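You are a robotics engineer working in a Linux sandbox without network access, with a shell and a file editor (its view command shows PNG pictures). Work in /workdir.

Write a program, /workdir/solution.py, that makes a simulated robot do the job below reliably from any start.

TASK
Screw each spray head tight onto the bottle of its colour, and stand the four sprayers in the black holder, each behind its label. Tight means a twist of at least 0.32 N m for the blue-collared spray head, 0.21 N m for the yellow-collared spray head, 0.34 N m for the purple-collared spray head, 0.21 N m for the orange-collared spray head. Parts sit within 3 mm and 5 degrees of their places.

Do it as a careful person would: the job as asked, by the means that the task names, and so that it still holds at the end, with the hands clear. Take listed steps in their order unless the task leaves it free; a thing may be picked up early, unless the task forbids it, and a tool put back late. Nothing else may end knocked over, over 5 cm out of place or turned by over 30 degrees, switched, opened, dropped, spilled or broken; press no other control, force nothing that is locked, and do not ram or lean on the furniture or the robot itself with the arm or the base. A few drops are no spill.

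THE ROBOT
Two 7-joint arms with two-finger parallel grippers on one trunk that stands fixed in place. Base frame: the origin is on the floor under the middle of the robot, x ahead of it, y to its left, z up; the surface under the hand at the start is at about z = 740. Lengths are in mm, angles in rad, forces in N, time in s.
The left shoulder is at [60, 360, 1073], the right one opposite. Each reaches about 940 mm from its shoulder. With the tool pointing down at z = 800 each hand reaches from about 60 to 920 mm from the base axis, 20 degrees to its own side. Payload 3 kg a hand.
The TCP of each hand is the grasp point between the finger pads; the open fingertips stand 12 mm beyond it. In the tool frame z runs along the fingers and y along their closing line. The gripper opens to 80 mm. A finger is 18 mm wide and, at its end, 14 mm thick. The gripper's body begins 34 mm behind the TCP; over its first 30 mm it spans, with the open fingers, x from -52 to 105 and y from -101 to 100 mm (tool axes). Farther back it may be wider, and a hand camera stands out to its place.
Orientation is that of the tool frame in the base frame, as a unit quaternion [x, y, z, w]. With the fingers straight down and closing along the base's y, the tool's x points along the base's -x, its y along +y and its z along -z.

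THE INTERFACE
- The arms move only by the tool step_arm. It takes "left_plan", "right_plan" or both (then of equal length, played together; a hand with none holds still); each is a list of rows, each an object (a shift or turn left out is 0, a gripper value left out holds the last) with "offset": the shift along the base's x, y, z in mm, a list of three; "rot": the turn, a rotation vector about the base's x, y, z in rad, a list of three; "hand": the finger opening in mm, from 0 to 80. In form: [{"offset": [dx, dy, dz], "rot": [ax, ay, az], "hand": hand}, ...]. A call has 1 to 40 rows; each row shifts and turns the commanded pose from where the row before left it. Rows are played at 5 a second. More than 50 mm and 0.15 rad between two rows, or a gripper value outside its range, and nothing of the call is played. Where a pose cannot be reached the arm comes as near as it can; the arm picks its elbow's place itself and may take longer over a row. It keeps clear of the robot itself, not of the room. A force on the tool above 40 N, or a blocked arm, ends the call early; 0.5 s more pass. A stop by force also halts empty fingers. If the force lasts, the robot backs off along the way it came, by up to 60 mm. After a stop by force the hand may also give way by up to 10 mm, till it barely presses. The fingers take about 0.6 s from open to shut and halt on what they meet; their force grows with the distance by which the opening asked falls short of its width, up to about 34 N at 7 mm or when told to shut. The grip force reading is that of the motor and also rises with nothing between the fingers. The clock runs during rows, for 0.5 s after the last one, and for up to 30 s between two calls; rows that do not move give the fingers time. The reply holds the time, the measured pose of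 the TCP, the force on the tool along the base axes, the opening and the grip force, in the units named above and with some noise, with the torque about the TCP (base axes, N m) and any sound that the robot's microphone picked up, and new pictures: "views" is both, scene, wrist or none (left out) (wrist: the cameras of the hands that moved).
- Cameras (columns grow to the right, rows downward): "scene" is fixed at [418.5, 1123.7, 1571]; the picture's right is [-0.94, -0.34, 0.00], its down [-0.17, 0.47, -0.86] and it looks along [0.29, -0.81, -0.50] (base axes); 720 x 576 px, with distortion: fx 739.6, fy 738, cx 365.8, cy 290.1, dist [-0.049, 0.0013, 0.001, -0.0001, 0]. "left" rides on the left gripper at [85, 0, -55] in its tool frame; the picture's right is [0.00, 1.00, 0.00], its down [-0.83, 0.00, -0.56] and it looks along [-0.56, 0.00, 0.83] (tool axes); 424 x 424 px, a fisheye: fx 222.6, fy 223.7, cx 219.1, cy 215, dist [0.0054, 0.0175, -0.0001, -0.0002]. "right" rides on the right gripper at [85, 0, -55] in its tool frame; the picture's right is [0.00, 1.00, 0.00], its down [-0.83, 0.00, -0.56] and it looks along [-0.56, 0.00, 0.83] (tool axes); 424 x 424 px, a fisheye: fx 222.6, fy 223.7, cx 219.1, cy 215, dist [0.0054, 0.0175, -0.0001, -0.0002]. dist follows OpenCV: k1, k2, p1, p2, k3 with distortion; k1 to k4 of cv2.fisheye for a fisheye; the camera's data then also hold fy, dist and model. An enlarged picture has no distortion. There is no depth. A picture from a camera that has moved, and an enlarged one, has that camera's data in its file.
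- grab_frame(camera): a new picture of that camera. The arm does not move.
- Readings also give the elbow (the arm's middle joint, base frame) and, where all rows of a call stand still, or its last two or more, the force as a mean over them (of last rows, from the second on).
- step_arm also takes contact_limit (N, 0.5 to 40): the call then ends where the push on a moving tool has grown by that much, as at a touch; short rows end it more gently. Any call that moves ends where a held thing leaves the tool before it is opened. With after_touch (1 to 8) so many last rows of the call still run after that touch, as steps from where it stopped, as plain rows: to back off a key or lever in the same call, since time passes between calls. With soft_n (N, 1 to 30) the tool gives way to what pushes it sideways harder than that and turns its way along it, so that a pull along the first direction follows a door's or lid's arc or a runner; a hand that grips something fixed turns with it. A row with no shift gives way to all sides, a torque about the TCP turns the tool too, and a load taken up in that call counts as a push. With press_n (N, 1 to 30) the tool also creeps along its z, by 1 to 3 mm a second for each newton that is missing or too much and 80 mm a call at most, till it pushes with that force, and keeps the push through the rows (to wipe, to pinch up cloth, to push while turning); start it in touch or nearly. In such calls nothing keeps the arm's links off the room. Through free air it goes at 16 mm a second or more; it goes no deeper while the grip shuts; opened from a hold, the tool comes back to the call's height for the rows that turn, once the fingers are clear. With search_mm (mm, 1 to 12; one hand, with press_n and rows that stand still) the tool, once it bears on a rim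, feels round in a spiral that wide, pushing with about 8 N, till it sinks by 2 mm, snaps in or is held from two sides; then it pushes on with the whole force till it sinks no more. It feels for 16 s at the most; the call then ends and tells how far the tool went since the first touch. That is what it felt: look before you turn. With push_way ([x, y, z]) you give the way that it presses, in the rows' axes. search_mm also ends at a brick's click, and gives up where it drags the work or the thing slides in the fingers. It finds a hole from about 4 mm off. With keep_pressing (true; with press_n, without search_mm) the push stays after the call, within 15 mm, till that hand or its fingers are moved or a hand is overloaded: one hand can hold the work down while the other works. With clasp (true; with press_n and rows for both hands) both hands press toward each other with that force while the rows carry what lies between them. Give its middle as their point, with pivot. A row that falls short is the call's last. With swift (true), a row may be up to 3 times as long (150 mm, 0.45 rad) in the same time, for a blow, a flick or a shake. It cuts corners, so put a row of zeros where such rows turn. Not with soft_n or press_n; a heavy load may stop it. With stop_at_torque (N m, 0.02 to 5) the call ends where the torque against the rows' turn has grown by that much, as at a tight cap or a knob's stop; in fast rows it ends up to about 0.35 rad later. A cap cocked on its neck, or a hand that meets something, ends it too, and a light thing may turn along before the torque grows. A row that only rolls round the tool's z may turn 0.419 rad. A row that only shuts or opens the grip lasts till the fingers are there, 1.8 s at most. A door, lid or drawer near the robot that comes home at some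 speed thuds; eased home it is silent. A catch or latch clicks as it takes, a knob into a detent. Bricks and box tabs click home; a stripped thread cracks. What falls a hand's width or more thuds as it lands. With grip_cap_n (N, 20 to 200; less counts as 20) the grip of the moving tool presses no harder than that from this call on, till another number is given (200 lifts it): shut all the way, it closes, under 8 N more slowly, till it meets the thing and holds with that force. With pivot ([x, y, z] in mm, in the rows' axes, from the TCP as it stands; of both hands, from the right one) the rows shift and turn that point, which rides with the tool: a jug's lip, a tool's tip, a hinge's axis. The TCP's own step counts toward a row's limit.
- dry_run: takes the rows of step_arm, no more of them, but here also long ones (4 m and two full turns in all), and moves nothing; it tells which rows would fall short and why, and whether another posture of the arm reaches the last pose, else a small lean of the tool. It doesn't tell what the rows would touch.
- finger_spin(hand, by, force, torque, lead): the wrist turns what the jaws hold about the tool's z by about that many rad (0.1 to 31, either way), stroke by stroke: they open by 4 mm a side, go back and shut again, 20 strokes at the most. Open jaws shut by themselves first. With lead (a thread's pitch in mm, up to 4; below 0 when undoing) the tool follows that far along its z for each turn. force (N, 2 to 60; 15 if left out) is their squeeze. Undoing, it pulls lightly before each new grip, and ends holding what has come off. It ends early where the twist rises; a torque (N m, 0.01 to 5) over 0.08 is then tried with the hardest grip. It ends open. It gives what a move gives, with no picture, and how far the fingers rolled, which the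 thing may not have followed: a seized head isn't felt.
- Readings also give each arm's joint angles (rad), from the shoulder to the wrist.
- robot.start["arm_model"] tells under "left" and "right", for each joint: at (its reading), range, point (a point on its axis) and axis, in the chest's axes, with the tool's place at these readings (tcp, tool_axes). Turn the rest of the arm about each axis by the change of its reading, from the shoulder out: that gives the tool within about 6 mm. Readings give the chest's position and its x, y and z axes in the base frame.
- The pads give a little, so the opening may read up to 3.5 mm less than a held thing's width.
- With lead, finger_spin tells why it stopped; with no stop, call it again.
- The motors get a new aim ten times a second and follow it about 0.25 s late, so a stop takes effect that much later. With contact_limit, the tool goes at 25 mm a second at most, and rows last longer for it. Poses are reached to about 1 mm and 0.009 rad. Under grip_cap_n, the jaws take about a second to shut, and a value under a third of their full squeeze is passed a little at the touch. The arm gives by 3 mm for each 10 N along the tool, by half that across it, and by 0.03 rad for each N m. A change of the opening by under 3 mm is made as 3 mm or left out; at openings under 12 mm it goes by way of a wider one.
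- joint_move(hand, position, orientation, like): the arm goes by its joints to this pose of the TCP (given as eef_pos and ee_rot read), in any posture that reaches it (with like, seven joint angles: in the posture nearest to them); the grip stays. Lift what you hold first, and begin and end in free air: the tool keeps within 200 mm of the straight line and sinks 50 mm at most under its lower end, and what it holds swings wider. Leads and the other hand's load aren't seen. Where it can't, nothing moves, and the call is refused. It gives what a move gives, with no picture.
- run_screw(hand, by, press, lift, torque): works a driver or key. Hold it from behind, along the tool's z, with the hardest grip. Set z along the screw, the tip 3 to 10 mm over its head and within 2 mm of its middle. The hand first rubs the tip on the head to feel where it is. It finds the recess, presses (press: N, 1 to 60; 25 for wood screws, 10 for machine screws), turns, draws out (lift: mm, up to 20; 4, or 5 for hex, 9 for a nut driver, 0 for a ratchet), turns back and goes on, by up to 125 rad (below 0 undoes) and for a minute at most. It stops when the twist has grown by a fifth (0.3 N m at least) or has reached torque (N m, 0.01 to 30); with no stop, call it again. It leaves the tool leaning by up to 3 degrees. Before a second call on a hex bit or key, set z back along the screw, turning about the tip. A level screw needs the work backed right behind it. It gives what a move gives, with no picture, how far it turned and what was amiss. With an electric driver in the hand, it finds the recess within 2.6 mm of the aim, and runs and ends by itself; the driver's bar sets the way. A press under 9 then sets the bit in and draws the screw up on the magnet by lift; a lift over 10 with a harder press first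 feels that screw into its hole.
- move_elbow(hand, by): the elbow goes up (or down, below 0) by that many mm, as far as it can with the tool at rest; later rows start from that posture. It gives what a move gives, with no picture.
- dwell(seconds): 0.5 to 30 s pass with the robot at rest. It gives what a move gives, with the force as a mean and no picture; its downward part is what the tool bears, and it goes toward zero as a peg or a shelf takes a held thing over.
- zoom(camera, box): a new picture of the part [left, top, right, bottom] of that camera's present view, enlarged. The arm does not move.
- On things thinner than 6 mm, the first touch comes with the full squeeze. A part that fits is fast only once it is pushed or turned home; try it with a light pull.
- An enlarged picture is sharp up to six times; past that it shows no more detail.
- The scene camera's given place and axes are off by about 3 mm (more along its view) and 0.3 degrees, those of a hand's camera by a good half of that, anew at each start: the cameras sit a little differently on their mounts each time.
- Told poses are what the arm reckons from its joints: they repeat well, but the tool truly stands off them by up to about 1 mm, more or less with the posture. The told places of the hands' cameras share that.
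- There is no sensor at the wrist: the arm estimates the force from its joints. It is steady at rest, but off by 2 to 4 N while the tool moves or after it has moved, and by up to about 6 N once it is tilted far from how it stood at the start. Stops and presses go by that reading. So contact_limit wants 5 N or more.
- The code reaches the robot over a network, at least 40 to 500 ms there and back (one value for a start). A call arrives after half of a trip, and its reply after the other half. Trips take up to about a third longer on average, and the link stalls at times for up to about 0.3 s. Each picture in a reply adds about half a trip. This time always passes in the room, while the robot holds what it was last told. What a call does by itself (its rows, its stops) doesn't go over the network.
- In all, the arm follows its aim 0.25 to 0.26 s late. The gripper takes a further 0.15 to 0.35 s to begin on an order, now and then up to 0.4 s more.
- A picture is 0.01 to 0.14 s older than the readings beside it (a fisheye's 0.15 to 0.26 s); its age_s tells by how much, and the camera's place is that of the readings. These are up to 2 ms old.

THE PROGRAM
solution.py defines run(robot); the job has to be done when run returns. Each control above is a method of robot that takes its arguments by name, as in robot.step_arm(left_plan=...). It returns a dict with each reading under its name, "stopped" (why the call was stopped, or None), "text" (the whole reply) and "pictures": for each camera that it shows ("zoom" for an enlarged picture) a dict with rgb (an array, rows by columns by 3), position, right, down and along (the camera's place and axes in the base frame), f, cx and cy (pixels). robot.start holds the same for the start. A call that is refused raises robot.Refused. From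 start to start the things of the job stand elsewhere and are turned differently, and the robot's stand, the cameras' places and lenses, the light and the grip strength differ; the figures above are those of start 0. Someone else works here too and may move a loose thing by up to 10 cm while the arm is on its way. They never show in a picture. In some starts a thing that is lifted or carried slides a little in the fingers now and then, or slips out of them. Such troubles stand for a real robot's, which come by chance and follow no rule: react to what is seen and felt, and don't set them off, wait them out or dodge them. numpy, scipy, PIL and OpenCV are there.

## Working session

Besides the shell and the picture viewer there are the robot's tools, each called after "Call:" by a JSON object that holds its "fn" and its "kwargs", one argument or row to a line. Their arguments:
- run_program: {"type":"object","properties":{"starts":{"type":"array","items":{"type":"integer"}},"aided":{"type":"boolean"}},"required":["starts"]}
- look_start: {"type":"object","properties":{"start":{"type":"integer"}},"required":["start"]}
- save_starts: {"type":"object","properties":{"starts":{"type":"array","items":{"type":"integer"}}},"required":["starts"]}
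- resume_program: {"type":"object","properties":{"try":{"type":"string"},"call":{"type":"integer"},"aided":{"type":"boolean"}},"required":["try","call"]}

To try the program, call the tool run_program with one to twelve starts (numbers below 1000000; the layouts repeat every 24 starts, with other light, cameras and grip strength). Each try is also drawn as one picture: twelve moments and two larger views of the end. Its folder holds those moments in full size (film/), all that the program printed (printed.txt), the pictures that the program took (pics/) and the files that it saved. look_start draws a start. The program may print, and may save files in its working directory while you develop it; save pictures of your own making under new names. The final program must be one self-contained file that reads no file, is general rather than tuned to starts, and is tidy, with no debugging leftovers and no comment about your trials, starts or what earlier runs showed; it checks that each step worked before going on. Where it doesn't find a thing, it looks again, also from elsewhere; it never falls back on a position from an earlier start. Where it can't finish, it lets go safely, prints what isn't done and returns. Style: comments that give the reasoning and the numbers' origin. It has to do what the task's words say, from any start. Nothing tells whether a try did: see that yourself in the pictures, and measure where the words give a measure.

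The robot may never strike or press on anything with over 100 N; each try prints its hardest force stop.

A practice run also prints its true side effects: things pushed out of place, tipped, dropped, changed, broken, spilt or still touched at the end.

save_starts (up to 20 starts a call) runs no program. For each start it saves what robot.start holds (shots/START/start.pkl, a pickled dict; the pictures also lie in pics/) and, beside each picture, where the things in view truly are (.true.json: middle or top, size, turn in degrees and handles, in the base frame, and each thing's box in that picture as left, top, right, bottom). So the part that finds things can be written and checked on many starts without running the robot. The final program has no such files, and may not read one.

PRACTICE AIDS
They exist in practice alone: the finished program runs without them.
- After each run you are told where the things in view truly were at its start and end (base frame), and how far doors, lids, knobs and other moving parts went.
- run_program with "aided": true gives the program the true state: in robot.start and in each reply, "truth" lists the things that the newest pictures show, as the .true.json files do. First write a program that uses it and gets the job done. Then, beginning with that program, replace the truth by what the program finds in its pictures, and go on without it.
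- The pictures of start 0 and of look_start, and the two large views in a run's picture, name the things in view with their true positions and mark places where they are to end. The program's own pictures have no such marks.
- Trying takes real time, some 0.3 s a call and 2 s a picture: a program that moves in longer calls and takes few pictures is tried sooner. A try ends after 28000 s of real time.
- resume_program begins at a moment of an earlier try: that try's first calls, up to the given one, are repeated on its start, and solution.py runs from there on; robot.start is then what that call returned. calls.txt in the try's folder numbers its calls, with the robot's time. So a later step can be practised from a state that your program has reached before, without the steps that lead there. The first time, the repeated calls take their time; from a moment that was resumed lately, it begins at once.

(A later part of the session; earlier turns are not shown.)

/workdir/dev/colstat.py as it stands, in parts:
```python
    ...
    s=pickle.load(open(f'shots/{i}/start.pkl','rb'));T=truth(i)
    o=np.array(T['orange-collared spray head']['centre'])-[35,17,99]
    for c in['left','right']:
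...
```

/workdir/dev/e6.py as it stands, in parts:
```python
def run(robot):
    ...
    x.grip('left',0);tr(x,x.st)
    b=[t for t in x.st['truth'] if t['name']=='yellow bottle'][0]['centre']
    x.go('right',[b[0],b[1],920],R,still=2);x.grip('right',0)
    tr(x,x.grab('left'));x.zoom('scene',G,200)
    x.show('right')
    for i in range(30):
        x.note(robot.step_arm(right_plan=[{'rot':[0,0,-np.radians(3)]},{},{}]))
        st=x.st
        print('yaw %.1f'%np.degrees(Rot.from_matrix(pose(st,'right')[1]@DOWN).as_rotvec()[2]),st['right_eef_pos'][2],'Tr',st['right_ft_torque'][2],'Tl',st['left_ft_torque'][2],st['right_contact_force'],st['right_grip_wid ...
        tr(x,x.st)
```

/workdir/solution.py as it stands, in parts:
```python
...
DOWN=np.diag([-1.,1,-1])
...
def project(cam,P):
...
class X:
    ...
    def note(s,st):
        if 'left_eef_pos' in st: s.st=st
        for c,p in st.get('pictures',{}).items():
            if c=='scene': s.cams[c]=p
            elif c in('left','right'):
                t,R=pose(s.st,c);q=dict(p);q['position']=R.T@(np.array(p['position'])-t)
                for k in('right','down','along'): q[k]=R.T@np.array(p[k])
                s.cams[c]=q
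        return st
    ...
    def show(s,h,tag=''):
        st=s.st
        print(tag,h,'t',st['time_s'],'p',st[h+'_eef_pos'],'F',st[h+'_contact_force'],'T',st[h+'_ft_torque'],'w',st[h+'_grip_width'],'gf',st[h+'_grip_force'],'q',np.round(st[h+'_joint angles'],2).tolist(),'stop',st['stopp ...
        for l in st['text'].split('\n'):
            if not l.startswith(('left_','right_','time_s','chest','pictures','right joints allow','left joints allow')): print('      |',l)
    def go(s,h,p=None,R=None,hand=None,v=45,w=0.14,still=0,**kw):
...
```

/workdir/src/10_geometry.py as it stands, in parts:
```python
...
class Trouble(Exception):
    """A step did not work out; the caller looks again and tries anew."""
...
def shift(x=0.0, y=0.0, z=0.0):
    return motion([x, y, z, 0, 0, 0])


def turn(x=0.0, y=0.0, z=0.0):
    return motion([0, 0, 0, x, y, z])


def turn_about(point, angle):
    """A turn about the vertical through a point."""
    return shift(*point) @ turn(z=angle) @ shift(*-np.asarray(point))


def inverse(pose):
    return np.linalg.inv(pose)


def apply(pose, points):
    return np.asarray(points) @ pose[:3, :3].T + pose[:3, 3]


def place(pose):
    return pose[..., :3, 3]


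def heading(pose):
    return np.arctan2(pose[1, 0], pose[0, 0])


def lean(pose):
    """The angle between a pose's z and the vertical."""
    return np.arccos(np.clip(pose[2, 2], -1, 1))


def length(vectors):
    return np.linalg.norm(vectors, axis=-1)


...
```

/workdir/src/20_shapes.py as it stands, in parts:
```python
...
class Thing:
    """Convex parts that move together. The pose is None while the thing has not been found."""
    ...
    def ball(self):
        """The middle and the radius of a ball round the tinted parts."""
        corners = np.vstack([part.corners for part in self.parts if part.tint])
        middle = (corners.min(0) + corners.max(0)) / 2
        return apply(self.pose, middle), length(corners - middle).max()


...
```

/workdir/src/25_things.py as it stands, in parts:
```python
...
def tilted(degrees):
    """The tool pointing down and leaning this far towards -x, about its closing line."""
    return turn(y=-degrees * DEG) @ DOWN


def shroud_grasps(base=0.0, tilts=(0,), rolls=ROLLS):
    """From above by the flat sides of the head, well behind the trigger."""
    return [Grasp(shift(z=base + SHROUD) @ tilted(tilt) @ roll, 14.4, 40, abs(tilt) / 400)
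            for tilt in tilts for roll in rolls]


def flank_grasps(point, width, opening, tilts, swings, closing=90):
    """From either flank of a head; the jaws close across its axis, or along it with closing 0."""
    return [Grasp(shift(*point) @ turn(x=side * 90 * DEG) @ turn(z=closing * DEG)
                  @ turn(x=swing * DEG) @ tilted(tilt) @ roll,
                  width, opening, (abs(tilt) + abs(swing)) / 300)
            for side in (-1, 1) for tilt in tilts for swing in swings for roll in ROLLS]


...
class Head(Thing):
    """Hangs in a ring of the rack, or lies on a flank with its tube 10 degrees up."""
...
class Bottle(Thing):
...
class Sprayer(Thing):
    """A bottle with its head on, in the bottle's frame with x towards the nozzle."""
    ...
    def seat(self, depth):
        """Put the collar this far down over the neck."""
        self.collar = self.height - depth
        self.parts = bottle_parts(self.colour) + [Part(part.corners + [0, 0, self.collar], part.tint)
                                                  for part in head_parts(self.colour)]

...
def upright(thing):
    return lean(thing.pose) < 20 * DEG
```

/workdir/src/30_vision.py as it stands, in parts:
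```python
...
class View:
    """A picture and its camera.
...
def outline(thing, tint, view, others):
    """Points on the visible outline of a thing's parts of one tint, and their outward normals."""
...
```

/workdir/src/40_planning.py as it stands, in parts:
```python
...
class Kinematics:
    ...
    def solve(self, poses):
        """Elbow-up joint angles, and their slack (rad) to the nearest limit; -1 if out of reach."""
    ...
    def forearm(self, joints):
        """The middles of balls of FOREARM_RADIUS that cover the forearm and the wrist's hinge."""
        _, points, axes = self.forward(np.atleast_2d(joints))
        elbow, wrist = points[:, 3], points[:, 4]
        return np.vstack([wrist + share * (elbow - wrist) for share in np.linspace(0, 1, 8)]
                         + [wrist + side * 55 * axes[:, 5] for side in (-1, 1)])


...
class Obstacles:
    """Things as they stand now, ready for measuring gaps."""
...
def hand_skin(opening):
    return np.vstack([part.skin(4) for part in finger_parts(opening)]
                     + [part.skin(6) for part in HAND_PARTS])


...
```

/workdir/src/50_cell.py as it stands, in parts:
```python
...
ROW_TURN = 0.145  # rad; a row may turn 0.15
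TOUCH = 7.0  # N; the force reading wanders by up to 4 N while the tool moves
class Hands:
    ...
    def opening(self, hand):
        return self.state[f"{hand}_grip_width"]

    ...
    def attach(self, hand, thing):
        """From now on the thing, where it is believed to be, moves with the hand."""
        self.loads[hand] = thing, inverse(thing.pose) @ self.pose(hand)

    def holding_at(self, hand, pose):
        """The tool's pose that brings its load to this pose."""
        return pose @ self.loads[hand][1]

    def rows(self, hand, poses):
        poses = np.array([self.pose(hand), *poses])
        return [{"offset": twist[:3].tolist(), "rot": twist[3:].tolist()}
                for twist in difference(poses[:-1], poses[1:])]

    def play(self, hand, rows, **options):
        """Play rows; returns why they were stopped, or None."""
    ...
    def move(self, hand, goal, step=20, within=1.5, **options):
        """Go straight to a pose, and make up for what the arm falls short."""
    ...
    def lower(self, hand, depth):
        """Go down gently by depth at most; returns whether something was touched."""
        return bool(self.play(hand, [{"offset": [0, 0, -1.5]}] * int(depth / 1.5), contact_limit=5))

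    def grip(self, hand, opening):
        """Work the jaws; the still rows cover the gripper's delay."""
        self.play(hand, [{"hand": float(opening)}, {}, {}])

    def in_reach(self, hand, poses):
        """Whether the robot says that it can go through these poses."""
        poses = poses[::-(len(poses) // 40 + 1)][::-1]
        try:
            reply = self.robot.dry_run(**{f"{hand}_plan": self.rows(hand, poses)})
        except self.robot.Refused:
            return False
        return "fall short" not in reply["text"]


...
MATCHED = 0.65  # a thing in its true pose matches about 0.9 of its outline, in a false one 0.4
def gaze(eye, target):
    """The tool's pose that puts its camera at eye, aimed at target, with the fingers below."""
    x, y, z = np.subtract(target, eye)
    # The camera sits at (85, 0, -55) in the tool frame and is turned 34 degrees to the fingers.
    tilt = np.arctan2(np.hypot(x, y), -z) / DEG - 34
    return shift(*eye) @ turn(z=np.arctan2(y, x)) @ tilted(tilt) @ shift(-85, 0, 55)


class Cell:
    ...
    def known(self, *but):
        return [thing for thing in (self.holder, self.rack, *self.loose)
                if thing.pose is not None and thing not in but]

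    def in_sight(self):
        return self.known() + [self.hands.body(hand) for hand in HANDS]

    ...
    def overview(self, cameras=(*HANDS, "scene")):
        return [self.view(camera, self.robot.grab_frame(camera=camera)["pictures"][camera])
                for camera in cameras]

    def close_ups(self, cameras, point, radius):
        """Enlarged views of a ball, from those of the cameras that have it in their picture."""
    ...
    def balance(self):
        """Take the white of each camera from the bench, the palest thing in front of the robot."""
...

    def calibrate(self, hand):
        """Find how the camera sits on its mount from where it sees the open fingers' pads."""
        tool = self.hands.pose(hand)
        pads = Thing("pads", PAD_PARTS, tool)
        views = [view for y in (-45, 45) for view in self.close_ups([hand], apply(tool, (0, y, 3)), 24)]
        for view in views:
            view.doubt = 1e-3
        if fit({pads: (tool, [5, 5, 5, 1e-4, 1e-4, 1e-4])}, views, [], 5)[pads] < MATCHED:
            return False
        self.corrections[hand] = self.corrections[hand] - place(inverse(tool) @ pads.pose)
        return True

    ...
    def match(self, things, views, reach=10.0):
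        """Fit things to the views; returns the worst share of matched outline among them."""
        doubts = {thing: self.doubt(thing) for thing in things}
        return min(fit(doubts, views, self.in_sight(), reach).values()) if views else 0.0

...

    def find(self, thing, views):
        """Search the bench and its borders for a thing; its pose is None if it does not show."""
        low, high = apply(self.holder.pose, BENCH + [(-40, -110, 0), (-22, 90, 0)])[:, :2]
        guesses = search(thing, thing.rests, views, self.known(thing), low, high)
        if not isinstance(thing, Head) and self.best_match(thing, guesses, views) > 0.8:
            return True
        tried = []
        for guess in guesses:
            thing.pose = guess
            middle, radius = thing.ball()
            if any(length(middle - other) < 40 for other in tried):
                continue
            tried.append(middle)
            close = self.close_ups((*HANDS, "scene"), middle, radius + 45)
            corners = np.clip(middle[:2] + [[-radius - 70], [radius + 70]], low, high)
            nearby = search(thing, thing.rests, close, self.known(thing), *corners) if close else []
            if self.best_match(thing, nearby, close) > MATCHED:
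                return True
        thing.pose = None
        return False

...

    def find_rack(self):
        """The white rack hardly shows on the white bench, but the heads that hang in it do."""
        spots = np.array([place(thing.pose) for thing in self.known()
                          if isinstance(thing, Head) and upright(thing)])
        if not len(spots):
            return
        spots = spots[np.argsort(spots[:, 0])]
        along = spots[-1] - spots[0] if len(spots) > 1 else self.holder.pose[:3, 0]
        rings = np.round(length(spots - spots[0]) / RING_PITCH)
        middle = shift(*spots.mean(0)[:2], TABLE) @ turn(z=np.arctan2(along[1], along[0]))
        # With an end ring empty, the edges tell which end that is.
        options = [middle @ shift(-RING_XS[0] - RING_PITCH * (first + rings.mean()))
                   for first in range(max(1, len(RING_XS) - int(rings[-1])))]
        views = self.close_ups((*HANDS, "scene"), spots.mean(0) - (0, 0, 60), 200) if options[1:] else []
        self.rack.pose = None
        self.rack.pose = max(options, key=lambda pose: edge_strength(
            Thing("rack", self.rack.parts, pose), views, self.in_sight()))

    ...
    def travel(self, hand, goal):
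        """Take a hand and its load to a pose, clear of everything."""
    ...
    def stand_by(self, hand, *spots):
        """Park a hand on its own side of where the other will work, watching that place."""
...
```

```bash
cd /workdir && cat > src/00_doc.py <<'EOF'
"""Screw four spray heads onto their bottles and stand the sprayers in the holder.

For each colour: the bottle is set on a free spot in front of the holder; the head is taken from
the rack (or picked up where it lies) and its tube is fed into the bottle; the right hand runs the
thread down; the left hand holds the bottle while the right one tightens; and the sprayer is stood
in the cup behind its label. Things are found by fitting the outlines of their shapes to the
pictures, and every step is checked by sight or by feel. After a mishap the robot looks over the
bench again and goes on from what it finds.
"""

EOF
cat > src/60_job.py <<'EOF'


# ---------------------------------------------------------------------------------------------
# Picking up and setting down
# ---------------------------------------------------------------------------------------------

STANDOFF = 60.0  # mm back from a grasp: clear of the thing, and with all of it in the picture
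HOVER = 12.0  # mm over the table at which things are carried
OVER_CUPS = 45.0  # mm; the holder is 34 high


class Handler:
    def __init__(self, cell):
        self.cell, self.hands = cell, cell.hands

    def room_for(self, pose, opening, obstacles):
        """The least gap of an open hand on its way in to a pose."""
        return min(obstacles.gap(apply(pose @ shift(z=-back), hand_skin(opening)))
                   for back in (0, 15, 35, STANDOFF))

    def choose(self, thing, grasps, goals, hands=HANDS, rise=OVER_CUPS, start=None):
        """The easiest (hand, grasp, goal) for taking a thing to one of the goals, or None."""
        start = thing.pose if start is None else start
        obstacles = self.cell.obstacles(thing)
        itself = Obstacles([Thing(thing.name, thing.parts, np.eye(4))])
        rooms = [self.room_for(start @ grasp.pose, grasp.opening, obstacles)
                 if (start @ grasp.pose)[2, 2] < 0.2 else 0 for grasp in grasps]
        usable = [(grasp, room) for grasp, room in zip(grasps, rooms)
                  if room > 2.5 and self.room_for(grasp.pose, grasp.opening, itself) > 0.5]
        if not usable or not goals:
            return None
        poses = np.array([start, *goals])[:, None] @ np.array([grasp.pose for grasp, _ in usable])
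        options = []
        for hand in hands:
            joints, slack = self.hands.arms[hand].solve(
                [poses, poses @ shift(z=-STANDOFF), shift(z=rise) @ poses])
            joints = joints.reshape(3, *poses.shape[:2], 7)[0]
            slack = slack.reshape(3, *poses.shape[:2]).min(0)
            for k, g in np.argwhere(np.minimum(slack[0], slack[1:]) > 0.12) + (1, 0):
                # Slack counts up to 0.6 rad and room up to 15 mm; much twisting counts against.
                merit = (min(slack[0, g], slack[k, g], 0.6) + min(usable[g][1], 15) / 40
                         - usable[g][0].penalty - 0.02 * abs(joints[k, g] - joints[0, g]).sum())
                options.append((merit, hand, k, g, joints[[0, k], g]))
        for _, hand, k, g, joints in sorted(options, key=lambda option: -option[0]):
            grasp, room = usable[g]
            if (obstacles.gap(self.hands.arms[hand].forearm(joints), FOREARM_RADIUS) > 5
                    and self.room_for(poses[k, g], grasp.opening, obstacles) > min(room - 1, 8)):
                return hand, grasp, goals[k - 1]
        return None

    def measure(self, hand, things, ball=None, cameras=None):
        """Look closely at things, and put their poses right as this hand reckons them."""
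        middle, radius = ball or things[0].ball()
        before = [thing.pose for thing in things]
        views = []
        # If the usual cameras do not do, the others join in.
        cameras = cameras or HANDS
        for group in (cameras, [camera for camera in (*HANDS, "scene") if camera not in cameras]):
            views += self.cell.close_ups(group, middle, radius + 15)
            for view in views:
                # Each arm stands up to 1 mm off its told pose; the working one is the reference.
                view.doubt = {hand: 0.3, OTHER[hand]: 2.0}.get(view.camera, view.doubt)
            if self.cell.match(things, views, 15) > MATCHED:
                if self.hands.load(hand) in things:
                    self.hands.attach(hand, self.hands.load(hand))
                return
            for thing, pose in zip(things, before):
                thing.pose = pose
        raise Trouble(f"the {' or the '.join(thing.name for thing in things)} is not where it was")

    def close_in(self, hand, thing, grasp):
        """Go to a thing, look whether it is still there, and shut the jaws on it."""
        hands = self.hands
        if abs(hands.opening(hand) - grasp.opening) > 2:
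            hands.grip(hand, grasp.opening)
        self.cell.travel(hand, thing.pose @ grasp.pose @ shift(z=-STANDOFF))
        self.measure(hand, [thing], cameras=[hand, "scene"] if isinstance(thing, Head) else [hand])
        hands.move(hand, thing.pose @ grasp.pose @ shift(z=-35))
        hands.move(hand, thing.pose @ grasp.pose, step=5, within=0.7, contact_limit=TOUCH)
        hands.grip(hand, 0)
        # The pads give, so that the opening reads up to 3.5 mm short.
        if not grasp.width - 4.5 < hands.opening(hand) < grasp.width + 3 or hands.opening(hand) < 1:
            raise Trouble(f"the {hand} hand missed the {thing.name}")

    def take(self, hand, thing, grasp):
        self.close_in(hand, thing, grasp)
        self.hands.attach(hand, thing)

    def lift(self, hand, height):
        self.hands.move(hand, shift(z=height) @ self.hands.pose(hand), step=12, within=2)

    def release(self, hand, opening):
        """Open the jaws and draw the hand back."""
        away = self.hands.pose(hand) @ shift(z=-STANDOFF)
        self.hands.loads.pop(hand, None)
        self.hands.grip(hand, opening)
        self.hands.move(hand, away, within=5)

    def set_down(self, hand, goal, opening):
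        """Carry a hand's load to a pose on the table and leave it there."""
        hands, thing = self.hands, self.hands.load(hand)
        self.cell.travel(hand, hands.holding_at(hand, shift(z=HOVER) @ goal))
        self.measure(hand, [thing], cameras=[hand])
        hands.move(hand, hands.holding_at(hand, shift(z=5) @ goal), step=5)
        hands.lower(hand, 12)
        self.release(hand, opening)
        self.measure(hand, [thing], cameras=[hand])

    def transfer(self, thing, hand, grasp, goal):
        self.cell.stand_by(OTHER[hand], place(thing.pose), place(goal))
        self.take(hand, thing, grasp)
        if not isinstance(thing, Head):  # a head may have to be wriggled out from under the rack
            self.lift(hand, HOVER if upright(thing) else 120)
        self.set_down(hand, goal, grasp.opening)


# ---------------------------------------------------------------------------------------------
# The job
# ---------------------------------------------------------------------------------------------

# Places for the two cameras and what they aim at, in the holder's frame. The first pair covers
# the bench; the others look in behind whatever hides something from it.
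LOOKOUTS = [{"left": ((-240, 250, 430), (-30, 160, 0)), "right": ((-240, -220, 430), (-50, -250, 60))},
            {"left": ((-130, 330, 400), (-100, 80, 0)), "right": ((-150, -420, 420), (-80, -200, 0))},
            {"left": ((-380, 120, 380), (-80, 40, 0)), "right": ((-380, -330, 380), (-80, -200, 0))}]
WAIST = 95.0  # height at which the left hand holds a bottle: 58 mm wide, and below the trigger
PRESS = 20.0  # N; pressed down so hard, a bottle stands still against the thread's friction
CENTRED = 1.5  # mm; half of what the task allows


class Job:
    def __init__(self, robot):
        self.cell = Cell(robot)
        self.hands, self.handler = self.cell.hands, Handler(self.cell)
        self.bottles = {colour: Bottle(colour) for colour in COLOURS}
        self.heads = {colour: Head(colour) for colour in COLOURS}
        self.sprayers = {}
        self.cell.loose += [*self.bottles.values(), *self.heads.values()]
        self.uncalibrated = set(HANDS)

    # Looking over the bench

    def find_holder(self):
        cell = self.cell
        for x, y in ((None, None), (480, -60), (420, -250), (560, 60)):
            for hand, side in (("left", 270), ("right", -270)) if x else ():
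                cell.travel(hand, shift(x, y + side, TABLE + 390) @ DOWN)
            cell.balance()
            cell.find_holder(cell.overview())
            if cell.labels:
                return
        raise Trouble("the holder and its labels are not to be seen")

    def survey(self):
        """Confirm where the loose things are, and search for those that are not there."""
        cell = self.cell
        if not cell.labels:
            self.find_holder()
        missing = [thing for thing in cell.loose if thing not in map(self.hands.load, HANDS)]
        for lookout in LOOKOUTS:
            for hand in sorted(HANDS, key=lambda hand: place(self.hands.pose(hand))[2]):
                cell.travel(hand, gaze(*apply(cell.holder.pose, lookout[hand])))
                if hand in self.uncalibrated and self.hands.opening(hand) > 79.5 and cell.calibrate(hand):
                    self.uncalibrated.remove(hand)
            views = cell.overview()
            for thing in missing:
                if thing.pose is not None and not cell.confirm(thing, views):
                    thing.pose = None
            missing = [thing for thing in missing if thing.pose is None and not cell.find(thing, views)]
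            if not missing:
                break
        if cell.rack.pose is None:
            cell.find_rack()

    # A place to work

    def waist_grasp(self, thing, pose):
        """How the left hand can hold a bottle that stands at this pose, or None."""
        foot = shift(*place(pose))
        if self.hands.arms["right"].solve([foot @ shift(z=z) @ DOWN for z in (180, 340)])[1].min() < 0.2:
            return None
        # The nozzle sweeps a circle of 65 mm.
        if Obstacles(self.cell.known(thing, *map(self.hands.load, HANDS))).gap(
                apply(foot, [(0, 0, z) for z in (30, 90, 150)]), 65) < 10:
            return None
        # From the left and 22 degrees down, which keeps the camera below the hand off the table.
        grasps = [Grasp(inverse(pose) @ foot @ shift(z=WAIST) @ turn(z=side * DEG) @ tilted(68)
                        @ shift(z=-1), 59, 80, abs(side + 100) / 300) for side in range(-140, -69, 10)]
        choice = self.handler.choose(thing, grasps, [pose], ["left"], start=pose)
        return choice and choice[1]

    def free_spots(self):
        """Spots on the bench in front of the holder, those between the two arms first."""
        spots = itertools.product((-210, -170, -240), range(-210, 211, 30))
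        return [apply(self.cell.holder.pose, (x, y, 0))
                for x, y in sorted(spots, key=lambda spot: abs(spot[0] + 210) + abs(spot[1] + 90))]

    def plan_standing(self, thing):
        """How to stand a bottle where both hands can work on it: () if it does, None if no way."""
        if upright(thing) and place(thing.pose)[2] < TABLE + 2 and self.waist_grasp(thing, thing.pose):
            return ()
        for spot in self.free_spots():
            foot = shift(*spot[:2], TABLE)
            if self.waist_grasp(thing, foot @ turn(z=-90 * DEG)):
                goals = [foot @ turn(z=angle * DEG) for angle in range(0, 360, 30)]
                return self.handler.choose(thing, thing.grasps(), goals)
        return None

    def stand_for_work(self, thing):
        plan = self.plan_standing(thing)
        if plan is None:
            raise Trouble(f"the {thing.name} cannot be brought to a place for work")
        if plan:
            self.handler.transfer(thing, *plan)

    # Putting a head on

    def seats(self, bottle):
        """The poses, all round, of a head that has dropped onto this bottle."""
        return [shift(*place(bottle.pose)) @ shift(z=bottle.height - SLIPPED_ON) @ turn(z=angle * DEG)
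                for angle in range(0, 360, 15)]

    def plan_freeing(self, head):
        """How to lay a head that lies in a corner out in the open, or None."""
        grasps = flank_grasps((0, 0, 6), 33.5, 46, range(-45, 46, 15), (-20, 0, 20))
        grasps += flank_grasps((55, 0, 51.5), 15, 26, range(-45, 46, 15), (0,), closing=0)
        for z in (-25, -55, -85):
            grasps += flank_grasps((0, 0, z), 3.5, 22, range(-60, 61, 20), (-25, 0, 25))
        rest = min(Head.rests[1:], key=lambda pose: abs(pose[2, 1] - head.pose[2, 1]))
        others, skin = Obstacles(self.cell.known(head)), head.skin()
        goals = (shift(*spot[:2]) @ turn(z=angle * DEG) @ rest
                 for spot in self.free_spots() for angle in range(0, 360, 45))
        goals = (goal for goal in goals if others.gap(apply(goal, skin)) > 35
                 and others.gap(place(goal)[None] + (0, 0, 80), 100) > 5)
        return self.handler.choose(head, grasps, list(itertools.islice(goals, 24)))

    def fetch(self, head, bottle):
        """Get a head into a hand in such a way that it can be put on the bottle."""
        handler = self.handler
        if upright(head):
            plan = handler.choose(head, shroud_grasps(0, (0, 12), ROLLS[:1]), self.seats(bottle),
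                                  ["right"], rise=135)
        else:
            grasps = flank_grasps((0, 0, 6), 33.5, 46, (-30, -15, 0, 15, 30), (-15, 0, 15))
            plan = handler.choose(head, grasps, self.seats(bottle), rise=150)
            freeing = None if plan else self.plan_freeing(head)
            if freeing:
                handler.transfer(head, *freeing)
                plan = handler.choose(head, grasps, self.seats(bottle), rise=150)
        if not plan:
            raise Trouble(f"the {head.name} cannot be got hold of")
        hand, grasp, _ = plan
        self.cell.stand_by(OTHER[hand], place(head.pose), place(bottle.pose))
        handler.take(hand, head, grasp)
        if upright(head):
            handler.lift(hand, 135)  # the tube is 116 long, and the ring 11 deep

    def mount(self, colour):
        """Feed a head's tube into its bottle and drop its collar over the neck."""
        hands, handler, cell = self.hands, self.handler, self.cell
        head, bottle = self.heads[colour], self.bottles[colour]
        if head not in map(hands.load, HANDS):
            self.fetch(head, bottle)
        hand = next(hand for hand in HANDS if hands.load(hand) is head)
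        seats = self.seats(bottle)
        from_above = hands.loads[hand][1][2, 2] < -0.9
        if from_above:  # with the nozzle ahead, the other hand's camera sees the head from its flank
            seats = seats[:3]
        obstacles = cell.obstacles(head)
        tools = np.array([hands.holding_at(hand, seat) for seat in seats])
        slack = hands.arms[hand].solve([tools, shift(z=150) @ tools])[1].reshape(2, -1).min(0)
        room = np.array([handler.room_for(tool, 46, obstacles) for tool in tools])
        facing = turn(z=heading(seats[(np.minimum(slack, 0.7) + np.minimum(room, 4) / 4).argmax()]))

        def over_mouth(height, x=0.0, y=0.0):
            mouth = shift(*place(bottle.pose)) @ shift(z=bottle.height)
            return hands.holding_at(hand, mouth @ facing @ shift(x, y, height))

        bend, _, tip = -np.array(TUBE[-1])
        cell.stand_by(OTHER[hand], place(bottle.pose))
        cell.travel(hand, over_mouth(tip + 25, bend))
        handler.measure(hand, [head, bottle], (apply(bottle.pose, (0, 0, 200)), 140))
        hands.move(hand, over_mouth(tip + 8, bend), within=1)
        hands.move(hand, over_mouth(tip - 25, bend), step=5, contact_limit=TOUCH)
        hands.move(hand, over_mouth(8), step=5, contact_limit=TOUCH)
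        # The collar has 1 to 1.5 mm of play; should it land on the rim, try round the spot.
        for x, y in ((0, 0), (0, 0), (1.5, 0), (-1.5, 0), (0, 1.5), (0, -1.5)):
            handler.measure(hand, [head, bottle], (apply(bottle.pose, (0, 0, 140)), 65))
            hands.move(hand, over_mouth(4, x, y), step=5, within=0.5)
            hands.lower(hand, 18)
            if place(head.pose)[2] < TABLE + bottle.height - SLIPPED_ON / 2:
                break
            hands.move(hand, over_mouth(8), step=5)
        else:
            raise Trouble(f"the {head.name} does not go onto the neck")
        sprayer = self.sprayers[colour] = Sprayer(colour, shift(*place(bottle.pose)) @ facing)
        cell.loose = [sprayer] + [thing for thing in cell.loose if thing not in (head, bottle)]
        hands.attach(hand, sprayer)
        if hand != "right" or hands.pose(hand)[2, 2] > -0.995:
            handler.release(hand, 46)

    # Screwing

    def roll_left(self):
        """How far the right wrist can still turn clockwise, with 0.2 rad to spare."""
        return self.hands.arms["right"].high[6] - self.hands.joints("right")[6] - 0.2

    def regrip(self, sprayer):
        """Take hold of the head the way round that leaves the wrist the longest stroke."""
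        if self.hands.load("right"):
            self.handler.release("right", 40)
        grasps = shroud_grasps(sprayer.collar)
        joints, slack = self.hands.arms["right"].solve([sprayer.pose @ grasp.pose for grasp in grasps])
        self.handler.take("right", sprayer, grasps[np.where(slack > 0.15, joints[:, 6], 9).argmin()])

    def turning_rows(self, sprayer, angle):
        """Rows that turn the right hand clockwise about the bottle's axis."""
        axis, tool = apply(sprayer.pose, (0, 0, sprayer.collar)), self.hands.pose("right")
        angles = np.linspace(0, angle, int(angle / ROW_TURN) + 2)[1:]
        return self.hands.rows("right", [turn_about(axis, -part) @ tool for part in angles])

    def run_down(self, sprayer, angle):
        """Turn the head by this much, pressing the bottle onto the table to keep it still."""
        turned = 0.0
        while angle - turned > 0.02:
            if not self.hands.load("right") or self.roll_left() < min(1.0, angle - turned):
                self.regrip(sprayer)
            stroke = min(self.roll_left(), angle - turned)
            standing = sprayer.pose @ turn(z=-stroke)
            # The still rows let the push build up before the turn begins.
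            stopped = self.hands.play("right", [{}] * 4 + self.turning_rows(sprayer, stroke), press_n=PRESS)
            if stopped:
                raise Trouble(stopped)
            turned += stroke
            sprayer.seat(min(SEATED, sprayer.height - sprayer.collar
                             + (SEATED - SLIPPED_ON) * stroke / (2 * np.pi)))
            sprayer.pose = standing
            self.handler.release("right", 40)

    def twist(self):
        """The twist between the hands in N m, but for an offset; each arm's estimate is rough."""
        state = self.hands.state
        return (state["right_ft_torque"][2] - state["left_ft_torque"][2]) / 2

    def tighten(self, sprayer, limit):
        """With both hands holding, turn in small steps until the twist is ample; False if never."""
        hands = self.hands
        slack_twist, width = self.twist(), hands.opening("right")
        for _ in range(int(limit / (3 * DEG))):
            stopped = hands.play("right", self.turning_rows(sprayer, 3 * DEG) + [{}, {}])
            if stopped:
                raise Trouble(stopped)
            # The readings wander by 0.15 N m. The flat head also prises the jaws open once the
            # twist exceeds their squeeze times the pads' width, which is about 0.55 N m.
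            twist = self.twist() - slack_twist
            if twist > TIGHT[sprayer.colour] + 0.15 and hands.opening("right") > width + 0.8 or twist > 1:
                return True
        return False

    def screw(self, sprayer):
        """Run the head down and tighten it.

        The trigger would strike a hand that held the bottle all the way round, so the left hand
        holds on only while the nozzle points away from it.
        """
        cell, handler = self.cell, self.handler
        least = 400 * DEG if sprayer.height - sprayer.collar < SEATED else 0.0
        for _ in range(4):
            waist = self.waist_grasp(sprayer, shift(*place(sprayer.pose)) @ turn(z=-90 * DEG))
            if not waist:
                raise Trouble(f"the left hand has no room at the {sprayer.name}")
            approach = turn(z=-90 * DEG) @ waist.pose
            away = np.arctan2(approach[1, 2], approach[0, 2])
            cell.stand_by("left", place(sprayer.pose))
            self.run_down(sprayer, least + (heading(sprayer.pose) - least - away - 60 * DEG) % (2 * np.pi))
            self.regrip(sprayer)
            handler.close_in("left", sprayer, waist._replace(pose=turn(z=-heading(sprayer.pose)) @ approach))
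            sprayer.tight = self.tighten(sprayer, min(120 * DEG, self.roll_left()))
            handler.release("right", 40)
            handler.release("left", 80)
            if sprayer.tight:
                return
            least = 0.0
        raise Trouble(f"the head of the {sprayer.name} does not come tight")

    # Into the holder

    def off_centre(self, sprayer):
        """How far a sprayer's foot is from the middle of its cup's floor; inf if it leans."""
        if sprayer.pose is None or lean(sprayer.pose) > 3 * DEG:
            return np.inf
        return length(place(sprayer.pose) - place(self.cell.cup(sprayer.colour)))

    def shelve(self, sprayer):
        """Stand a sprayer in its cup, and set it again until it stands in the middle."""
        hands, handler, cell = self.hands, self.handler, self.cell
        for _ in range(3):
            cup = cell.cup(sprayer.colour)
            inside = self.off_centre(sprayer) < 10
            angles = [heading(sprayer.pose) - heading(cup)] if inside else np.arange(0, 360, 15) * DEG
            plan = handler.choose(sprayer, sprayer.grasps(), [cup @ turn(z=angle) for angle in angles])
            if not plan:
                raise Trouble(f"no hand can take the {sprayer.name} to its cup")
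            hand, grasp, goal = plan
            facing = inverse(cup) @ goal

            def over_floor(height):
                return hands.holding_at(hand, cell.cup(sprayer.colour) @ facing @ shift(z=height))

            def measure():
                handler.measure(hand, [sprayer, cell.holder], (apply(sprayer.pose, (0, 0, 70)), 115))

            cell.stand_by(OTHER[hand], place(sprayer.pose), place(cup))
            handler.take(hand, sprayer, grasp)
            if not inside:
                handler.lift(hand, OVER_CUPS if upright(sprayer) else 170)
                cell.travel(hand, over_floor(OVER_CUPS))
                measure()
                hands.move(hand, over_floor(OVER_CUPS - 10), step=10, within=1)
            hands.move(hand, over_floor(5), step=5, contact_limit=TOUCH)
            measure()
            hands.move(hand, over_floor(3), step=5, within=0.5)
            hands.lower(hand, 10)
            handler.release(hand, grasp.opening)
            measure()
            if self.off_centre(sprayer) < CENTRED:
                return
        raise Trouble(f"the {sprayer.name} does not stand in the middle of its cup")

    # The whole

    def make(self, colour):
        """Take one colour on from wherever it has got to."""
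        if colour not in self.sprayers:
            self.stand_for_work(self.bottles[colour])
            self.mount(colour)
        elif not self.sprayers[colour].tight:
            self.stand_for_work(self.sprayers[colour])
        if not self.sprayers[colour].tight:
            self.screw(self.sprayers[colour])
        self.shelve(self.sprayers[colour])

    def next_colour(self, left, failures):
        """Work in hand first, then the nearest bottle, of those colours that can be begun."""
        def rank(colour):
            if self.heads[colour] in map(self.hands.load, HANDS):
                return -1, 0
            if colour in self.sprayers:
                return failures[colour] // 3, 0
            return failures[colour] // 3, length(place(self.bottles[colour].pose) - self.free_spots()[0])

        def found(colour):
            things = [self.sprayers[colour]] if colour in self.sprayers else [self.bottles[colour],
                                                                            self.heads[colour]]
            return all(thing.pose is not None for thing in things)

        def possible(colour):
            head = self.heads[colour]
            return (colour in self.sprayers or head in map(self.hands.load, HANDS)
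                    or self.plan_standing(self.bottles[colour]) is not None
                    and (upright(head) or self.plan_freeing(head)))

        return next(filter(possible, sorted(filter(found, left), key=rank)), None)

    def back_off(self):
        """After a mishap: free the hands and get them clear, without dropping anything."""
        hands, handler = self.hands, self.handler
        for hand in HANDS[::-1]:
            load = hands.load(hand)
            if isinstance(load, Head):
                if upright(load) and place(load.pose)[2] < TABLE + 280:
                    handler.lift(hand, TABLE + 285 - place(load.pose)[2])
            elif load and place(load.pose)[2] > TABLE + 10:
                others = Obstacles(self.cell.known(load))
                spot = min((spot for spot in self.free_spots() if others.gap(spot[None] + (0, 0, 40), 60) > 5),
                           key=lambda spot: length(spot - place(load.pose)))
                handler.set_down(hand, shift(*spot) @ turn(z=heading(load.pose)), hands.opening(hand) + 20)
            elif place(hands.pose(hand))[2] < TABLE + 220:
                handler.release(hand, min(80, hands.opening(hand) + 16))

    def run(self):
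        left, failures = list(COLOURS), dict.fromkeys(COLOURS, 0)
        unsure = True
        for _ in range(20):
            colour = None
            try:
                if unsure or not left:
                    self.back_off()
                    self.survey()
                    left = [colour for colour in COLOURS
                            if colour in left or self.off_centre(self.sprayers[colour]) > 8]
                colour = self.next_colour(left, failures)
                if not colour:
                    break
                self.make(colour)
                left.remove(colour)
                unsure = False
            except Trouble as trouble:
                print(f"Looking again: {trouble}")
                failures[colour] = failures.get(colour, 0) + 1
                unsure = True
        for colour in left:
            print(f"Not done: the {colour} sprayer")


def run(robot):
    Job(robot).run()
EOF
python3 - <<'EOF'
s=open('/workdir/src/50_cell.py').read()
s=s.replace('''    def find(self, thing, views):''','''    def confirm(self, thing, views):
        """Whether a thing still is where it was; its pose, known from close by, is kept if so."""
        pose = thing.pose
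        middle, radius = thing.ball()
        for closer in (False, True):
            views = self.close_ups((*HANDS, "scene"), middle, radius + 20) if closer else views
            if self.match([thing], views, 8) > MATCHED:
                if length(thing.ball()[0] - middle) < 4:
                    thing.pose = pose
                return True
            thing.pose = pose
        return False

    def find(self, thing, views):''')
open('/workdir/src/50_cell.py','w').write(s)
EOF
cat > dev/debug.py <<'EOF'


# ---- development instrumentation (not part of the final program) ----
import pickle, time, traceback
_LOG = open('trace.txt', 'w'); _S = dict(truth={}, n=0, job=None, views=None, t0=time.time(), troubles=0)
def _p(*a): print(*a, file=_LOG, flush=True)
def _d(T): return 'None' if T is None else f'({T[0,3]:.1f},{T[1,3]:.1f},{T[2,3]-TABLE:.1f}) a{heading(T)/DEG:.0f} l{lean(T)/DEG:.1f}'
def _err(t):
    if t.pose is None or ' ' not in t.name: return ''
    c, kind = t.name.split(); o = ''
    for k, n, m in (('bottle', c + ' bottle', (0, 0, PROFILES[c][-1][0] / 2)), ('head', c + '-collared spray head', (17, 0, -26.5 + getattr(t, 'collar', 0)))):
        tr = _S['truth'].get(n)
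        if tr and kind in (k, 'sprayer'): o += f" e{k[0]}{np.round(apply(t.pose, m) - tr['centre'], 1).tolist()} y{tr.get('yaw'):.0f} t{tr.get('tilt')}".replace(', ', ',')
    return o
def _draw(view, things, others):
    im = np.clip(view.rgb[:, :, ::-1] * 190, 0, 255).astype(np.uint8).copy()
    for t in things:
        for tint in {p.tint for p in t.parts}:
            if t.pose is None: continue
            P, N = outline(t, tint, view, others)
            for u in view.project(P) if len(P) else (): cv2.circle(im, tuple(np.round(u * 16).astype(int)), 10, (0, 255, 0) if tint else (0, 0, 255), -1, cv2.LINE_AA, 4)
    return cv2.resize(im, None, fx=424 / im.shape[0], fy=424 / im.shape[0], interpolation=cv2.INTER_AREA)
class _Robot:
    def __init__(s, r): s.r = r; s.start = r.start; s.Refused = r.Refused; s.calls = 0
    def __getattr__(s, n):
        def f(**k):
            r = getattr(s.r, n)(**k); s.calls += 1
            for t in r.get('truth') or []: _S['truth'][t['name']] = t
            if n == 'dry_run':
                if 'fall short' in r['text']: _p('      dry:', r['text'][:230].replace('\n', ' '))
            elif 'left_eef_pos' in r:
                for l in r['text'].split('\n'):
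                    if not l.startswith(('left_', 'right_', 'time_s', 'chest', 'pictures', 'right joints allow', 'left joints allow')) and 'changed by as much' not in l: _p('      |', l[:200])
            return r
        return f
def _wrap(cls, name, after=None, before=None):
    g = getattr(cls, name)
    def f(self, *a, **k):
        if before: before(self, *a, **k)
        t = time.process_time(); r = g(self, *a, **k)
        if after: after(self, r, *a, **k)
        if time.process_time() - t > 8 and name in ('travel', 'choose', 'next_colour'): _p(f'      slow {name} {time.process_time() - t:.0f}s')
        return r
    setattr(cls, name, f)
def _now(): j = _S['job']; return f"[{j.hands.state['time_s']:.0f}s c{j.cell.robot.calls}]"
def _h(hand): h = _S['job'].hands; s = h.state; return f"{hand[0]} {np.round(place(h.pose(hand)) - [0, 0, TABLE], 1).tolist()} w{h.opening(hand)} F{s[hand + '_contact_force']}".replace(', ', ',')
_fit = fit
def fit(doubts, views, others, reach=10.0):
    r = _fit(doubts, views, others, reach); _S['views'] = views; _S['share'] = r; return r
_View = View.__init__
def _vi(s, picture, white, *a): _View(s, picture, white, *a); s.args = (picture, white, *a)
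View.__init__ = _vi
def _snap(tag, things):
    cell = _S['job'].cell; _S['n'] += 1; V = _S['views']
    if V:
        cv2.imwrite(f"v{_S['n']:03d}.jpg", np.hstack([_draw(v, things, cell.in_sight()) for v in V]))
        pickle.dump(dict(views=[v.args for v in V], doubts=[v.doubt for v in V], things=[t.name for t in things], poses={t.name: t.pose for t in cell.in_sight()}, collars={t.name: t.collar for t in cell.loose if hasattr(t, 'collar')}, state={k: v for k, v in cell.hands.state.items() if k not in ('pictures', 'truth')}, truth=dict(_S['truth']), loads={h: l[0].name for h, l in cell.hands.loads.items()}), open(f"v{_S['n']:03d}.pkl", 'wb'))
    _p(f"   v{_S['n']} {tag}", ' | '.join(f"{t.name} {_d(t.pose)} q{_S['share'].get(t, 0):.2f}{_err(t)}" for t in things))
_measure = Handler.measure
def _m(self, hand, things, *a, **k):
    try: _measure(self, hand, things, *a, **k)
    finally: _snap(hand[0], things)
Handler.measure = _m
_wrap(Cell, 'find', lambda s, r, t, v: _snap(f'find {r}', [t]))
_wrap(Cell, 'calibrate', lambda s, r, h: _p('   calib', h, r, s.corrections[h].round(2).tolist(), round(float(list(_S['share'].values())[0]), 2)))
_wrap(Cell, 'find_rack', lambda s, r: _p('   rack', _d(s.rack.pose), 'holder', _d(s.holder.pose), s.labels))
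_wrap(Handler, 'close_in', lambda s, r, h, t, g: _p('   grip', t.name, _h(h), f'tilt {180 - lean(s.hands.pose(h)) / DEG:.0f}', s.hands.joints(h).round(1).tolist()))
_wrap(Hands, 'lower', lambda s, r, h, d: _p('   lower', r, _h(h), _d(s.load(h).pose) if s.load(h) else ''))
_wrap(Hands, 'play', lambda s, r, h, rows, **k: 'press_n' in k and _p('   press', len(rows), _h(h), _err(s.load(h)) if s.load(h) else ''))
_wrap(Job, 'twist', lambda s, r: _p(f"      tw {r:.2f} r{s.hands.state['right_ft_torque'][2]} l{s.hands.state['left_ft_torque'][2]} w{s.hands.opening('right')} {s.hands.opening('left')} F{s.hands.state['right_contact_force']}", [t.get('yaw') for n, t in _S['truth'].items() if s.hands.load('right') and s.hands.load('right').colour in n and 'trig' not in n]))
for _n in ('survey', 'stand_for_work', 'mount', 'screw', 'shelve', 'back_off'): _wrap(Job, _n, before=lambda s, *a, _n=_n: _p(_now(), _n, *[getattr(x, 'name', x) for x in a]))
_wrap(Job, 'shelve', lambda s, r, t: _p(f'   DONE {t.name} off {s.off_centre(t):.2f}'))
_wrap(Cell, 'travel'); _wrap(Handler, 'choose'); _wrap(Job, 'next_colour')
def _ti(s, *a):
    Exception.__init__(s, *a); _S['troubles'] += 1
    _p(_now(), 'TROUBLE', *a, '<', ' '.join(f.name for f in traceback.extract_stack()[-9:-1] if f.name not in ('f', '_m')))
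    if _S['troubles'] > MAX_TROUBLES: raise KeyboardInterrupt
Trouble.__init__ = _ti
def run(robot):
    _S['job'] = Job(_Robot(robot))
    try: _S['job'].run()
    except KeyboardInterrupt: pass
    except Exception: _p(traceback.format_exc()); print('CRASH')
    _p(_now(), f"end real {time.time() - _S['t0']:.0f}s cpu {time.process_time():.0f}s")
EOF
cat > build.sh <<'EOF'
#!/bin/bash
cd /workdir
if [ "$1" = final ]; then cat src/*.py > solution.py; else cat src/*.py dev/debug.py $2 > solution.py; echo "MAX_TROUBLES=${1:-2}" >> solution.py; fi
python3 -m py_compile solution.py && wc -l solution.py
EOF
chmod +x build.sh; ./build.sh 1
```

```text
1827 solution.py
```

Call:
{"fn": "run_program", "kwargs": {
  "starts": [6],
  "aided": true
}}

```text
start 6: the program ran to its end; ended at 329 s after 204 calls; force stops 0; side effects: washed yellow head is still touched; picture: runs/013_start6/film.png
truly, at the start (base frame, mm): blue bottle middle [617.0, 81.0, 809.0], turned -81.0 degrees; yellow bottle middle [482.0, -30.0, 811.0], turned -97.0 degrees; purple bottle middle [834.0, 55.0, 809.0], turned -53.0 degrees; orange bottle middle [475.0, 104.0, 811.0], turned -23.0 degrees; blue-collared spray head middle [713.0, -485.0, 839.0], turned -90.0 degrees; yellow-collared spray head middle [503.0, -485.0, 839.0], turned -90.0 degrees; purple-collared spray head middle [573.0, -485.0, 839.0], turned -90.0 degrees; orange-collared spray head middle [643.0, -485.0, 839.0], turned -90.0 degrees; yellow trigger middle [503.0, -457.0, 885.0], turned to -0.0 degrees (shut 0.0, open 20.0); purple trigger middle [573.0, -457.0, 885.0], turned to -0.0 degrees (shut 0.0, open 20.0); orange trigger middle [643.0, -457.0, 885.0], turned to -0.0 degrees (shut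 0.0, open 20.0); blue trigger middle [713.0, -457.0, 885.0], turned to -0.0 degrees (shut 0.0, open 20.0)
truly, at the end (base frame, mm): blue bottle middle [617.0, 81.0, 809.0], turned -81.0 degrees; yellow bottle middle [667.0, -138.0, 859.0], turned -165.0 degrees; purple bottle middle [834.0, 55.0, 809.0], turned -53.0 degrees; orange bottle middle [475.0, 104.0, 811.0], turned -23.0 degrees; blue-collared spray head middle [713.0, -485.0, 839.0], turned -90.0 degrees; yellow-collared spray head middle [676.0, -153.0, 890.0], turned 120.0 degrees; purple-collared spray head middle [573.0, -485.0, 839.0], turned -90.0 degrees; orange-collared spray head middle [643.0, -485.0, 839.0], turned -90.0 degrees; yellow trigger middle [690.0, -177.0, 937.0], turned to -0.0 degrees (shut 0.0, open 20.0); purple trigger middle [573.0, -457.0, 885.0], turned to -0.0 degrees (shut 0.0, open 20.0); orange trigger middle [643.0, -457.0, 885.0], turned to -0.0 degrees (shut 0.0, open 20.0); blue trigger middle [713.0, -457.0, 885.0], turned to -0.0 degrees (shut 0.0, open 20.0); lane divider middle [548.0, -775.0, 775.0], turned -90.0 degrees
truly, parts that move: yellow trigger turns from 0 (shut) to 20 (open) degrees: -0 at the start, -0 to -0 on the way, -0 at the end; purple trigger turns from 0 (shut) to 20 (open) degrees: -0 at the start, -0 to -0 on the way, -0 at the end; orange trigger turns from 0 (shut) to 20 (open) degrees: -0 at the start, -0 to -0 on the way, -0 at the end; blue trigger turns from 0 (shut) to 20 (open) degrees: -0 at the start, -0 to -0 on the way, -0 at the end
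Looking again: the yellow head does not go onto the neck
```

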